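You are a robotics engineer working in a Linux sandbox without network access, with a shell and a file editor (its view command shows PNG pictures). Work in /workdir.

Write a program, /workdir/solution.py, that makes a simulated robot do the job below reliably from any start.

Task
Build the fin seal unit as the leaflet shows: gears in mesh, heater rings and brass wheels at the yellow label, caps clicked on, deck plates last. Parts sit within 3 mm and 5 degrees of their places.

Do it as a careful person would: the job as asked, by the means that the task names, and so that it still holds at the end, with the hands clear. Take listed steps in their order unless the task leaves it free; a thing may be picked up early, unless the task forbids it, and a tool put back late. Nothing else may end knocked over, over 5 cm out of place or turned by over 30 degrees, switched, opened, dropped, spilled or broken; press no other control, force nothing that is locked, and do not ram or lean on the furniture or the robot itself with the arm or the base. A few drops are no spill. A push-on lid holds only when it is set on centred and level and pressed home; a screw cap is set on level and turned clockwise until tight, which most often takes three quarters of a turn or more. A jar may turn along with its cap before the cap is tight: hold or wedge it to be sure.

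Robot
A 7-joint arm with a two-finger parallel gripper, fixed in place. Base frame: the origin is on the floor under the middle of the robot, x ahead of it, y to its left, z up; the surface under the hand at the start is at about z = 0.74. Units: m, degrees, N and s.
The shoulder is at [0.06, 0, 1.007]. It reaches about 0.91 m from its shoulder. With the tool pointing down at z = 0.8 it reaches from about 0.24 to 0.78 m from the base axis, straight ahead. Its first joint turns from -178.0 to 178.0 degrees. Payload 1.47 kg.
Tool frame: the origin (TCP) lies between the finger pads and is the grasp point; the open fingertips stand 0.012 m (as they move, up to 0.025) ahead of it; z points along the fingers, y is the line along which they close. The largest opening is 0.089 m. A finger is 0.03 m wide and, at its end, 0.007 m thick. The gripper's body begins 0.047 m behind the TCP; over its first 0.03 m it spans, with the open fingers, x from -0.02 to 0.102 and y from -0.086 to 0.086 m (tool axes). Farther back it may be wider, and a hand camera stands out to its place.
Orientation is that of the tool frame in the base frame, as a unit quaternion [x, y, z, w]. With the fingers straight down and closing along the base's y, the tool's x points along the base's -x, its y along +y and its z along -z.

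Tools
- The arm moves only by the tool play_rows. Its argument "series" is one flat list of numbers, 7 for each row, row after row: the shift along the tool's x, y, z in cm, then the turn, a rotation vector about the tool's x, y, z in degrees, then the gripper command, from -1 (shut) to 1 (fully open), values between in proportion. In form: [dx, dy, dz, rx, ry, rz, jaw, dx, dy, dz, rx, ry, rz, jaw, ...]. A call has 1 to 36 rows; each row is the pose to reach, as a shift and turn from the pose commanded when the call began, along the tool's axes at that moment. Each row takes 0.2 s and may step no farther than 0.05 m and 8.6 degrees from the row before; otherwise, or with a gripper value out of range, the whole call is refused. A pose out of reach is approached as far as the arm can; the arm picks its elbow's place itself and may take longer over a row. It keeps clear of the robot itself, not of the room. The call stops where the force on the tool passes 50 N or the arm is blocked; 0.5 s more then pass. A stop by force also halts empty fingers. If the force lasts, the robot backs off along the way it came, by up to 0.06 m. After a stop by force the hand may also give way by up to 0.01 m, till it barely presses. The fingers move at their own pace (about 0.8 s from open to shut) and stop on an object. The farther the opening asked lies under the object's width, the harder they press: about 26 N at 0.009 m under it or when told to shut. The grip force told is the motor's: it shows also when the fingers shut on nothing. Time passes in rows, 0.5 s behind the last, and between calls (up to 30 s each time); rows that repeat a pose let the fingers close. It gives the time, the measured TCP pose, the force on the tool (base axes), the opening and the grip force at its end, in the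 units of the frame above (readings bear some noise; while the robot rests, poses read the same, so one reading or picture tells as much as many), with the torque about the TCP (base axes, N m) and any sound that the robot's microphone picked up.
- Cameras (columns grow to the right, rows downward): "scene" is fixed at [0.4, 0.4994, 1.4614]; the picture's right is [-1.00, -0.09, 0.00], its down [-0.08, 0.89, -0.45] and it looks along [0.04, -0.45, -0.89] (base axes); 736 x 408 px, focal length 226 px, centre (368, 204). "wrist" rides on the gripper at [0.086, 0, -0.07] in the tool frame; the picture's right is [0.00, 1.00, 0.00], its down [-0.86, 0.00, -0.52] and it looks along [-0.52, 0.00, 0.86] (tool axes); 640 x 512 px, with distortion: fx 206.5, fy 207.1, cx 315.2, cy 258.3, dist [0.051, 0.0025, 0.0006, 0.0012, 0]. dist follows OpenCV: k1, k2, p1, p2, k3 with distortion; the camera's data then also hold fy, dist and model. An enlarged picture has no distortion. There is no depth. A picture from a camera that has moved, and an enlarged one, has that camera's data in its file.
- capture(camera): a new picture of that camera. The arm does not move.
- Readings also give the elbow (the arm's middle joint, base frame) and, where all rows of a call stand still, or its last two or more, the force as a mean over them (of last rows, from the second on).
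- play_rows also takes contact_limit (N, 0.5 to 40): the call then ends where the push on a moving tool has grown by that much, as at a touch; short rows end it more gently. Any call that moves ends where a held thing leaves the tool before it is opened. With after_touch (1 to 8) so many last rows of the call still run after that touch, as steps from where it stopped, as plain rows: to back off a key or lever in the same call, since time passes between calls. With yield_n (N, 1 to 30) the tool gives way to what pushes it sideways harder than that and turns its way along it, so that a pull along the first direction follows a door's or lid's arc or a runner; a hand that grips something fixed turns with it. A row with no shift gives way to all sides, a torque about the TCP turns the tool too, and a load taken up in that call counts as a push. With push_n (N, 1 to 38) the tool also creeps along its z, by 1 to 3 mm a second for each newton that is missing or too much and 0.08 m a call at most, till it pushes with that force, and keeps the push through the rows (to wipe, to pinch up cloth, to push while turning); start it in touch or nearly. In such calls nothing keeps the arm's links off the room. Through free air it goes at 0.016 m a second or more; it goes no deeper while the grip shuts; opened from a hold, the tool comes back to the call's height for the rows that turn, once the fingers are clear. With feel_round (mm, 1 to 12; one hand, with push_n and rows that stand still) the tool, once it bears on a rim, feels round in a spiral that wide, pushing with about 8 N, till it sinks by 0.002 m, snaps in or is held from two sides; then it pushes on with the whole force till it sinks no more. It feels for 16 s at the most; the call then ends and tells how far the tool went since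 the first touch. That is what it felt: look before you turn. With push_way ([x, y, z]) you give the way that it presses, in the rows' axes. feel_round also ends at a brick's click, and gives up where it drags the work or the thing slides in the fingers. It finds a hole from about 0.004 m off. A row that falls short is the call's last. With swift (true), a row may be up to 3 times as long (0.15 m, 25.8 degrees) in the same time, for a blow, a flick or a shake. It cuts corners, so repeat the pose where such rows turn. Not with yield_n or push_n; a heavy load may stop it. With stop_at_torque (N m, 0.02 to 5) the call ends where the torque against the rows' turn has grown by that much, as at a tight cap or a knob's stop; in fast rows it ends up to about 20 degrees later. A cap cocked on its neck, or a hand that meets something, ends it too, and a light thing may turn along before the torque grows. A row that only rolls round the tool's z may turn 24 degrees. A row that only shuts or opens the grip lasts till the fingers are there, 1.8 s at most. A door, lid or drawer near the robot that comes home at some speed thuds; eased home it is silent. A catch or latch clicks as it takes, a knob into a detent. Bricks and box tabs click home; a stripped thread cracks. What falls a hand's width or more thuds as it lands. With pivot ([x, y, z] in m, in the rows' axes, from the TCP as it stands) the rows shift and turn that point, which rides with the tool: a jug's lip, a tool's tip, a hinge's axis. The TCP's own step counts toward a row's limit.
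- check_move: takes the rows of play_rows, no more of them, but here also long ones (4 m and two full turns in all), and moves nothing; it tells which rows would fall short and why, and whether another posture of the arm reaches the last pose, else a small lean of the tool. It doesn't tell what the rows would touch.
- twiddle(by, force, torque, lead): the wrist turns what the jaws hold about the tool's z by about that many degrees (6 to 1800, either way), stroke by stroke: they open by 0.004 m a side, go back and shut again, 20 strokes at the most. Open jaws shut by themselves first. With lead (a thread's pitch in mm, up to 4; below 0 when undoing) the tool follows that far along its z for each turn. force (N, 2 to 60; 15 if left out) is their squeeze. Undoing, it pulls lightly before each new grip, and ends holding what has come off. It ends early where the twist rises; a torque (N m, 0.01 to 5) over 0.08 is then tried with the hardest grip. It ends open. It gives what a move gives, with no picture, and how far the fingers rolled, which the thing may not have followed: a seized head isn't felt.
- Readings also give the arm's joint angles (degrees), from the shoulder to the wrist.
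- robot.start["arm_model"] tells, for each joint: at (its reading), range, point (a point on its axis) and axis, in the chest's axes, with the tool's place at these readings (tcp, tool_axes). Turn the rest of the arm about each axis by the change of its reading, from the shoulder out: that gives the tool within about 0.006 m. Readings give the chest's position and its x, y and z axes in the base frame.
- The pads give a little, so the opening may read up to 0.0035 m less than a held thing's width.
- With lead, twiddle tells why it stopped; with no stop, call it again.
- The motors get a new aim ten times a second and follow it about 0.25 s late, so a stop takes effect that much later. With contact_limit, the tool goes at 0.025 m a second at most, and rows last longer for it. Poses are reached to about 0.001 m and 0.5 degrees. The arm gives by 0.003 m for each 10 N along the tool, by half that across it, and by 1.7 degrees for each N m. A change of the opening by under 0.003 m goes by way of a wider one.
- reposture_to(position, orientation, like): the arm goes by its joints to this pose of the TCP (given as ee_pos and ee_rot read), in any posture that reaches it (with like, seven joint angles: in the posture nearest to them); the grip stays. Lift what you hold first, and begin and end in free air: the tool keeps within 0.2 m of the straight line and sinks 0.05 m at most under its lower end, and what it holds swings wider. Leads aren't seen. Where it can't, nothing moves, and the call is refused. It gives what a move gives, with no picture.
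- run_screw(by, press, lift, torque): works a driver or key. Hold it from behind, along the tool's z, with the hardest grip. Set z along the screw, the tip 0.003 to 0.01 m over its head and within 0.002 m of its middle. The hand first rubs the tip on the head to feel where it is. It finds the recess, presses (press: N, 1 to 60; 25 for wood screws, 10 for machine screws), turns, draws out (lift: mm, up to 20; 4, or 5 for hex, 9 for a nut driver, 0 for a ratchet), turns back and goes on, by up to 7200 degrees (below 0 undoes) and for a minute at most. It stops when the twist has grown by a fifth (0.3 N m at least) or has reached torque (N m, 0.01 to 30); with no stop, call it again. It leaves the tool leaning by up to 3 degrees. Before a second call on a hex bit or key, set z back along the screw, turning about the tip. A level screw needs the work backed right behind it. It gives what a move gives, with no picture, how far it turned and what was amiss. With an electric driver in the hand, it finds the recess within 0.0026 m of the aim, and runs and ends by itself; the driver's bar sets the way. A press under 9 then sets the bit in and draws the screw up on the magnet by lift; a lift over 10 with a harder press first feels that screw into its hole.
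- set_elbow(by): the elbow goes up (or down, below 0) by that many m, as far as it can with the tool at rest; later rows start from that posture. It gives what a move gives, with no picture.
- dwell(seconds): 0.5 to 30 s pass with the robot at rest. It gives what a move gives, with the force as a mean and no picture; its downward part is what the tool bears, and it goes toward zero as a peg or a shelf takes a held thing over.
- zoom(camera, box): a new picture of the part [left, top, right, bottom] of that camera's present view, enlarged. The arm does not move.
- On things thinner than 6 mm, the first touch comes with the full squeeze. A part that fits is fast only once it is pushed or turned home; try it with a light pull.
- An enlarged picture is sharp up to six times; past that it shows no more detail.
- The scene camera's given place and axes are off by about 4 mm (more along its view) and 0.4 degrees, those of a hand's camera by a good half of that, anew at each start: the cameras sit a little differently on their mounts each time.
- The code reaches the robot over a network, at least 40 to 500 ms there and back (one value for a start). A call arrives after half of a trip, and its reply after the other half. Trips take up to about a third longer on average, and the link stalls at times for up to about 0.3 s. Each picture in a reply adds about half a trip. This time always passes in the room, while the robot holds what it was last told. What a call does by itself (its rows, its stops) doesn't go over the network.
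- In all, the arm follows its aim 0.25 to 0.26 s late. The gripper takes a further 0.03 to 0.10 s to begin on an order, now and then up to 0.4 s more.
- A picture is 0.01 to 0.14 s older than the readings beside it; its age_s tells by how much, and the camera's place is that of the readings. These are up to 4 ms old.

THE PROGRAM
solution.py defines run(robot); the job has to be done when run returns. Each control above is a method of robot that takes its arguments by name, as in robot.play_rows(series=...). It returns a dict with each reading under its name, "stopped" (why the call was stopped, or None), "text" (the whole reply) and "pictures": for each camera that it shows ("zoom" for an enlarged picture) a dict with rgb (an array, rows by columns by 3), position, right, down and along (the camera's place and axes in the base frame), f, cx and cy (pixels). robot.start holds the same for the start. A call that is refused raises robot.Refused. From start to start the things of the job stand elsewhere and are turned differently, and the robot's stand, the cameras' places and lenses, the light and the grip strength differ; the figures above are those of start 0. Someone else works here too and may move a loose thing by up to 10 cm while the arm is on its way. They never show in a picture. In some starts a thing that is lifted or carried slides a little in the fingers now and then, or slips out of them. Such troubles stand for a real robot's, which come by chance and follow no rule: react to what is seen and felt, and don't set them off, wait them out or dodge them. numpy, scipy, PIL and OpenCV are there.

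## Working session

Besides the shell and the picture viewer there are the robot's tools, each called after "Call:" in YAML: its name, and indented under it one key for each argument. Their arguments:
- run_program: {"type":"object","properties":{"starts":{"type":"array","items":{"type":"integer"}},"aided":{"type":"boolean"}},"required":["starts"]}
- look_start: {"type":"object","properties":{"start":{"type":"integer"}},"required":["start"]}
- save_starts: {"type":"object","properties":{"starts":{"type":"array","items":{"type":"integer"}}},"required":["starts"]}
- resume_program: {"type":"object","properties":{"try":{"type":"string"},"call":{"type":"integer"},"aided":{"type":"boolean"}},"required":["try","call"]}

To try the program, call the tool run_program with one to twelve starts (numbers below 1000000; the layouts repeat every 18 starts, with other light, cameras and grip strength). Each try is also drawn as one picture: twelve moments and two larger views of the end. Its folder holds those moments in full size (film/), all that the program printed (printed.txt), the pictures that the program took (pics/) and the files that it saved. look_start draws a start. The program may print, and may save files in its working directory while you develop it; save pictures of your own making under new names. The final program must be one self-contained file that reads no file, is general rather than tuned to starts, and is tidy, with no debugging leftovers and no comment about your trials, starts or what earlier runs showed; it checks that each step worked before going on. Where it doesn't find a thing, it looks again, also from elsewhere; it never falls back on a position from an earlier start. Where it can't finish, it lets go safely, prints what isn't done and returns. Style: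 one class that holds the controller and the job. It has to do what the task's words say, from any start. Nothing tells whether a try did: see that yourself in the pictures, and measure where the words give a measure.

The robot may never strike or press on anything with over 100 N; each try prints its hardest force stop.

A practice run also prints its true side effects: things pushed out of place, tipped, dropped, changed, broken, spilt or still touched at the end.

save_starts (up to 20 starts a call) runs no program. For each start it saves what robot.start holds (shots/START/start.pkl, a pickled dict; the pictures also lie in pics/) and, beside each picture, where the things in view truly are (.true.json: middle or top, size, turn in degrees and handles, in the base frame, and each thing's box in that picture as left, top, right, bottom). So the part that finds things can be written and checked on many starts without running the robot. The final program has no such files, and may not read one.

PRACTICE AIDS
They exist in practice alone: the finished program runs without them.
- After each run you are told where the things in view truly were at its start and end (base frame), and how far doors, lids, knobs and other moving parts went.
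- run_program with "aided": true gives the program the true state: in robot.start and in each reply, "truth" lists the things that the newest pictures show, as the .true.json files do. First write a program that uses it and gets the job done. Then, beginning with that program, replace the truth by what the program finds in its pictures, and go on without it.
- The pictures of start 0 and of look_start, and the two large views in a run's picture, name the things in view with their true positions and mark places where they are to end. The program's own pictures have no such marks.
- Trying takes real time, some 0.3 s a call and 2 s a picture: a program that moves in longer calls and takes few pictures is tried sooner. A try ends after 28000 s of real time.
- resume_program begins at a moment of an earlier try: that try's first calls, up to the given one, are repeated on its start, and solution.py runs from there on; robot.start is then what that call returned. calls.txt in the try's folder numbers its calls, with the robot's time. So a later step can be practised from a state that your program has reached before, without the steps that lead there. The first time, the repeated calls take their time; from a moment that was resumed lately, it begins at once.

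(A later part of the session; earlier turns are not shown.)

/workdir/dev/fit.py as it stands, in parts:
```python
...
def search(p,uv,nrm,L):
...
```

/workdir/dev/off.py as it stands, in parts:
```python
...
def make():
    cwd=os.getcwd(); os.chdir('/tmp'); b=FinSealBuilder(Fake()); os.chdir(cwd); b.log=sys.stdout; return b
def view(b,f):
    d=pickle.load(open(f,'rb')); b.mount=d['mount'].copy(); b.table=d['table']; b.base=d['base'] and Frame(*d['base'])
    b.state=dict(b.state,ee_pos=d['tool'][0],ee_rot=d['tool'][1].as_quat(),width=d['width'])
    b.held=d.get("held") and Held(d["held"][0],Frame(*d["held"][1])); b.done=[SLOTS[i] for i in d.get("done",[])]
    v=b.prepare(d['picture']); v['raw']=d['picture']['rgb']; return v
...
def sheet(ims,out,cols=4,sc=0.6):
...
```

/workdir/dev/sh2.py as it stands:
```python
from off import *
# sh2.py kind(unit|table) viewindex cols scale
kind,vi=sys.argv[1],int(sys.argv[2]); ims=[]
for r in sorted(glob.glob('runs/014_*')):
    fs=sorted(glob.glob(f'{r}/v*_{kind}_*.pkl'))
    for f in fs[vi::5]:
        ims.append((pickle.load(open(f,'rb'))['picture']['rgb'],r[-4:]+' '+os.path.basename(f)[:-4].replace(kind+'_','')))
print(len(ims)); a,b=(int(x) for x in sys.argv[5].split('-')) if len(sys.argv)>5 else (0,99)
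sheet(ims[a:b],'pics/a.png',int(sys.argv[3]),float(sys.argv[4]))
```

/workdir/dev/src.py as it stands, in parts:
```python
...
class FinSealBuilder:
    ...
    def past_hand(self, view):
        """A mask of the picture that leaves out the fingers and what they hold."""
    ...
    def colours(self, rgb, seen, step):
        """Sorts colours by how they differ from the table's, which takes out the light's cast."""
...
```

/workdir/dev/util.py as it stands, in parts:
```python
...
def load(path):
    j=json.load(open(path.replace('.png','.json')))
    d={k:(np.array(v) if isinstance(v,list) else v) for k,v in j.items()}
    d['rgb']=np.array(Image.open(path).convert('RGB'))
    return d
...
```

View /workdir/pics/a.png

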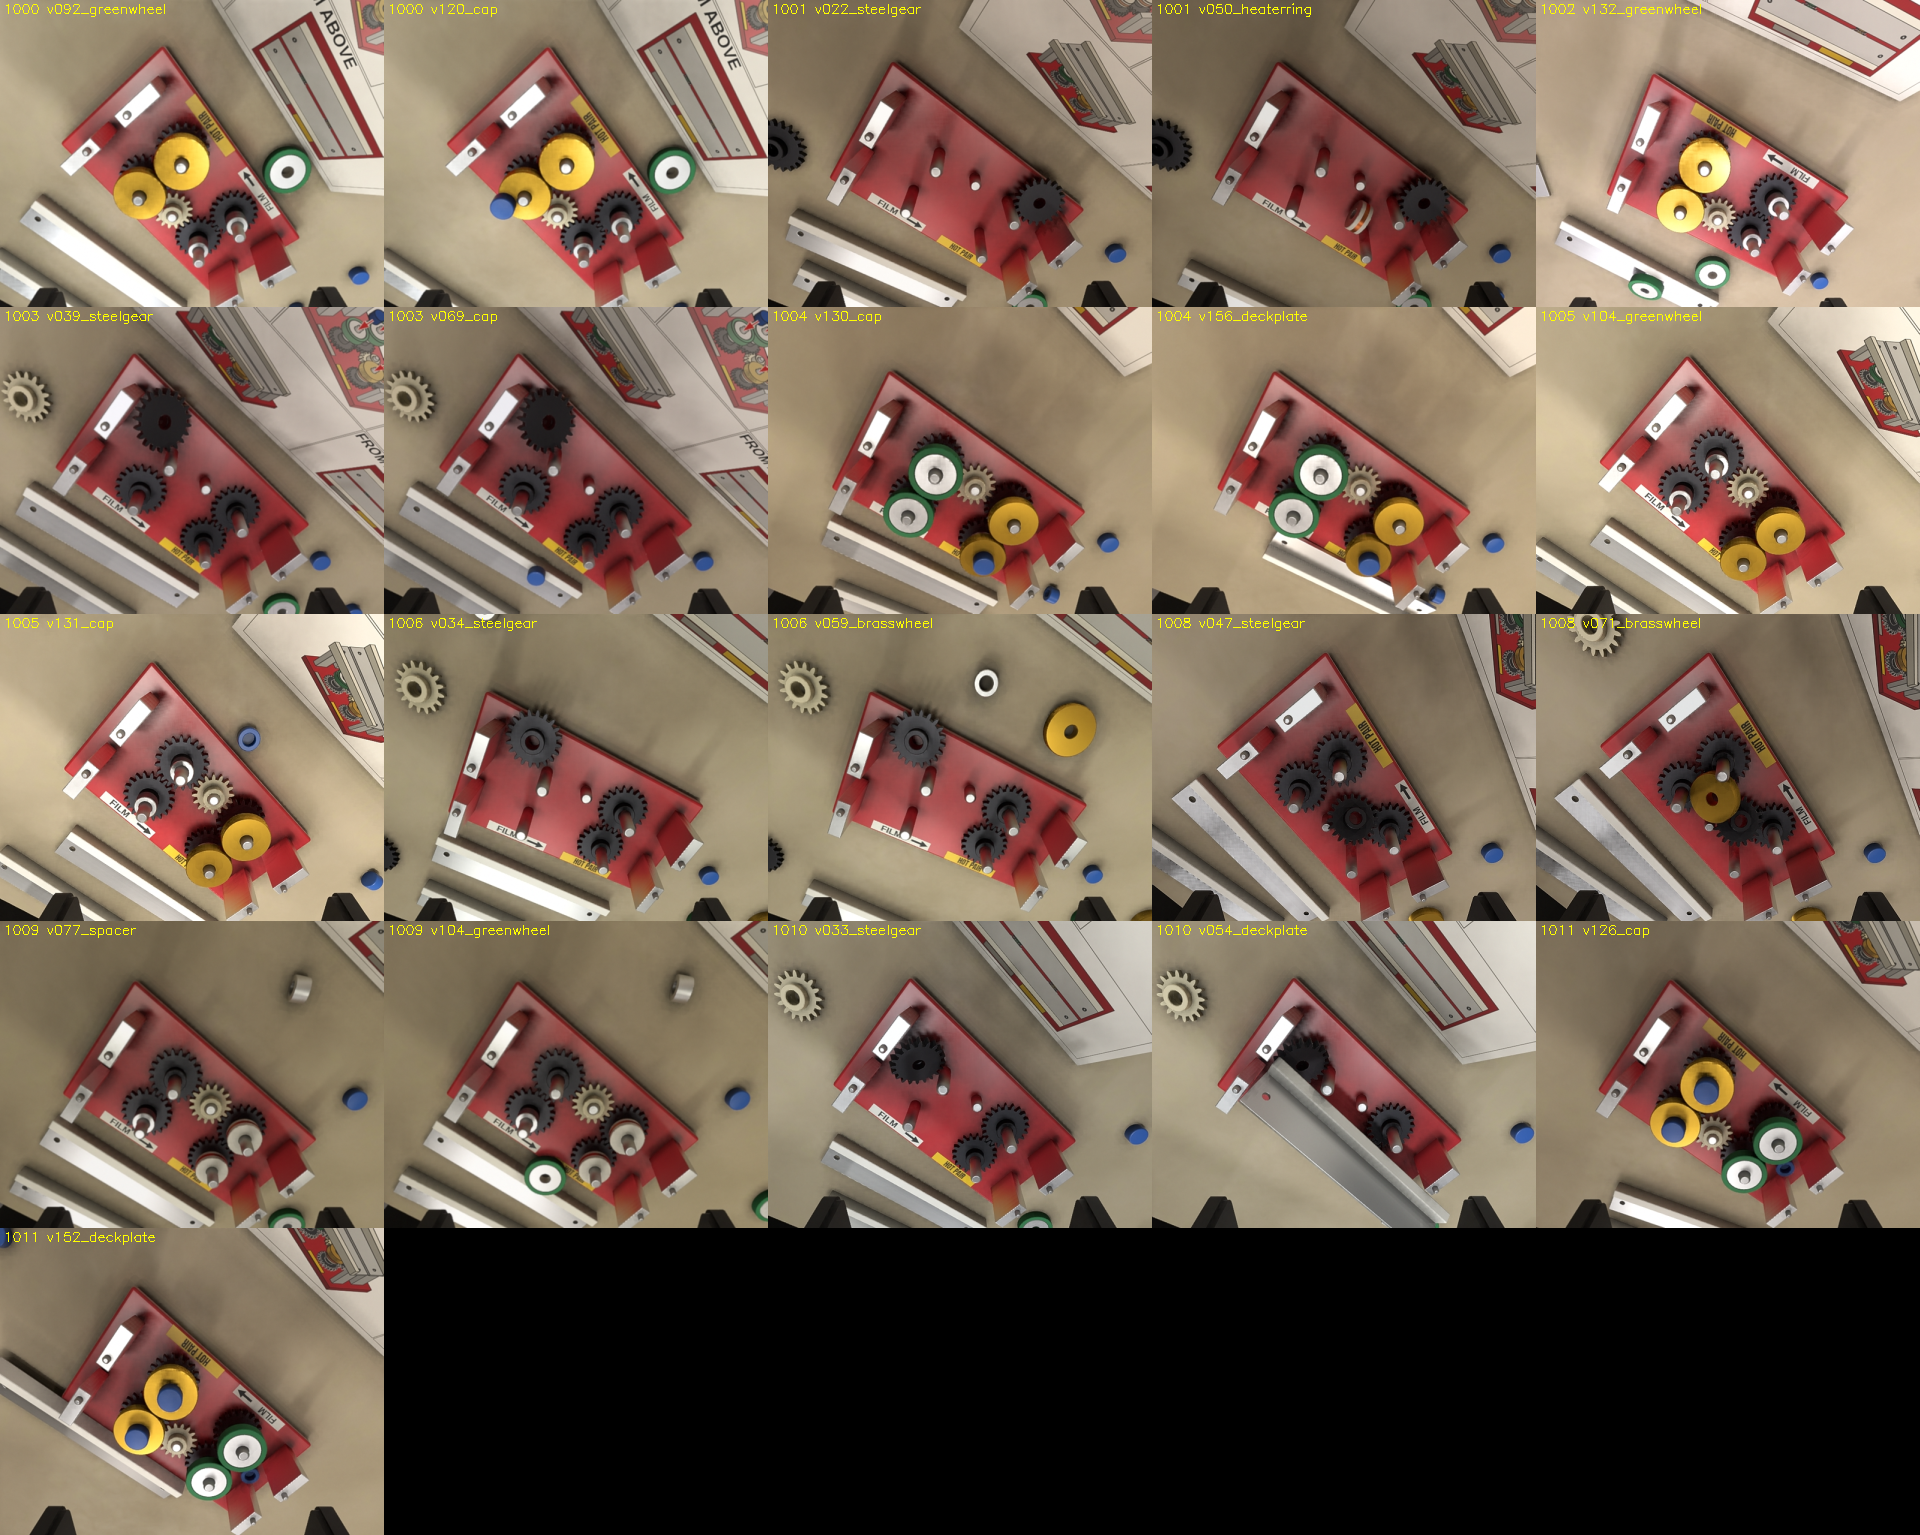

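```bash
cd /workdir; cat > dev/slips.py <<'E'
import glob,re,sys,numpy as np
for f in sorted(glob.glob('runs/%s/log.txt'%(sys.argv[1] if len(sys.argv)>1 else '0*'))):
    L=open(f).read().splitlines(); base=None
    for i,l in enumerate(L):
        m=re.search(r'calibrated \S+ \[\s*(\S+)\s+(\S+)\s+(\S+)\s*\] (\S+)',l)
        if m: base=[float(x) for x in m.groups()]
        if ' gripped ' in l: tg=int(l[1:].split('s')[0])
        m=re.search(r'measured (.*?) [\d.]+ \[\s*(\S+)\s+(\S+)',l)
        if m: src=np.array([float(m[2]),float(m[3])])
        if 'TROUBLE' in l and 'slipped' in l:
            t=int(l[1:].split('s')[0]); blk=L[max(0,i-14):i]
            p=[x for x in blk if x.startswith('ee_pos')][-1]; p=np.array(eval(p.split(':')[1]))*1000
            a=np.radians(base[3]); d=p[:2]-base[:2]; loc=[d[0]*np.cos(a)+d[1]*np.sin(a),-d[0]*np.sin(a)+d[1]*np.cos(a)]
            st=[x for x in blk if 'stopped in' in x]
            print(f[5:-8],l.split('the ')[1][:12],'dt',t-tg,'from pick',int(np.linalg.norm(p[:2]-src)),'z',int(p[2]-740),'base-local',np.round(loc).astype(int),(st[-1].split('stopped in')[1][:8] if st else 'nostop'))
E
python3 dev/slips.py; python3 dev/sh2.py table 4 8 0.375
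```

```text
011_start40 cap slipped  dt 8 from pick 255 z 79 base-local [ 339 -188]  row 3: 
012_start36 steel gear s dt 2 from pick 0 z 138 base-local [195  53] nostop
012_start39 brass wheel  dt 2 from pick 0 z 140 base-local [-355  135]  row 5: 
012_start41 brass wheel  dt 4 from pick 189 z 139 base-local [147 -42]  row 9: 
012_start41 deck plate s dt 2 from pick 18 z 138 base-local [   1 -131] nostop
012_start43 green wheel  dt 4 from pick 162 z 135 base-local [-145   65]  row 7: 
012_start47 steel gear s dt 2 from pick 0 z 141 base-local [-197 -250]  row 5: 
012_start48 steel gear s dt 2 from pick 0 z 141 base-local [192  11]  row 5: 
014_start1001 steel gear s dt 2 from pick 1 z 140 base-local [-287  -76]  row 5: 
014_start1002 spacer slipp dt 2 from pick 0 z 141 base-local [514 209] nostop
014_start1004 steel gear s dt 3 from pick 0 z 139 base-local [-211  -85]  row 5: 
014_start1007 steel gear s dt 7 from pick 517 z 140 base-local [45 24]  row 16:
014_start1011 brass wheel  dt 5 from pick 152 z 140 base-local [-148   -2]  row 7: 
43
```

View /workdir/pics/a.png

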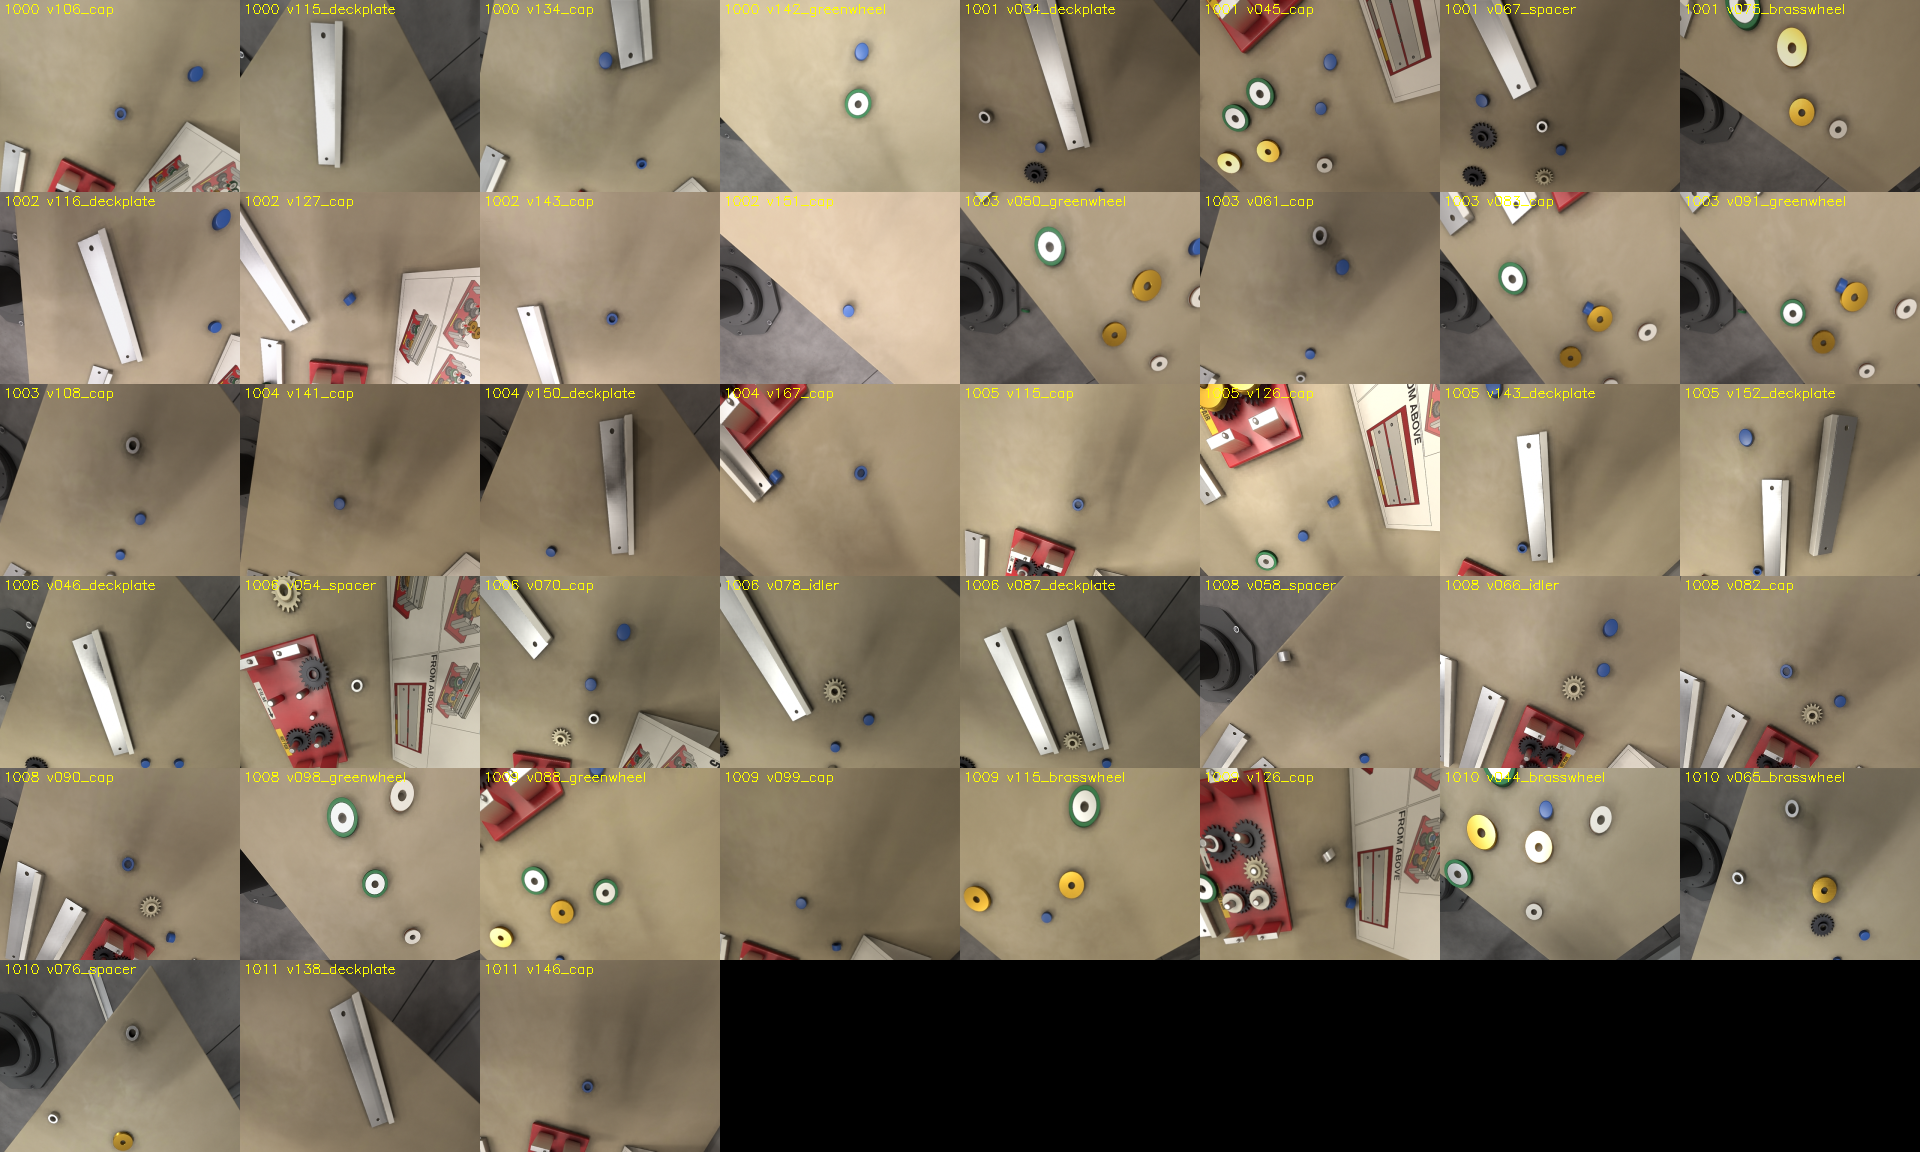

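```bash
cd /workdir; python3 - <<'E'
import pickle,glob
f=sorted(glob.glob('runs/014_start1001/t*_unit*'))[1]; t=pickle.load(open(f,'rb')); print(f,len(t))
for x in t[:3]+[x for x in t if 'ring' in str(x)]: print(str(x)[:400])
E
cat > dev/e10.py <<'E'
from off import *
b=make(); ims=[]
for r,n,name in (('1001',50,'heater ring'),('1009',77,'spacer'),('1008',47,'steel gear'),('1011',126,'cap'),('1009',104,'green wheel')):
    f=glob.glob(f'runs/014_start{r}/v{n:03d}_*')[0]; v=view(b,f); b.tone=pickle.load(open(f,'rb'))['tone']
    m=b.colours(v['rgb'],b.past_hand(v)>0.5,0.00066)
    ims+=[v['raw'],(np.dstack([m['base'],m[name],m['table']*.6])*255).astype(np.uint8)]
sheet(ims,'pics/a.png',4,0.75)
E
python3 dev/e10.py
```

```text
runs/014_start1001/t053_unit_heaterring.pkl 16
{'name': 'fin seal base', 'centre': [0.622, -0.109, 0.783], 'size': [0.25, 0.136, 0.087], 'yaw': -92.0, 'tilt': 0, 'foot_top_z': [0.74, 0.827]}
{'name': 'steel gear', 'centre': [0.667, -0.178, 0.766], 'size': [0.054, 0.054, 0.019], 'yaw': 71.0, 'tilt': 180, 'foot_top_z': [0.757, 0.776]}
{'name': 'plain spacer', 'centre': [0.422, 0.239, 0.747], 'size': [0.022, 0.022, 0.014], 'yaw': 28.0, 'tilt': 0, 'foot_top_z': [0.74, 0.754]}
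{'name': 'heater ring', 'centre': [0.421, -0.524, 0.747], 'size': [0.035, 0.035, 0.014], 'yaw': -89.0, 'tilt': 0, 'foot_top_z': [0.74, 0.754]}
{'name': 'heater ring', 'centre': [0.615, -0.131, 0.775], 'size': [0.035, 0.035, 0.014], 'yaw': 0.0, 'tilt': 90, 'foot_top_z': [0.75, 0.799]}
```

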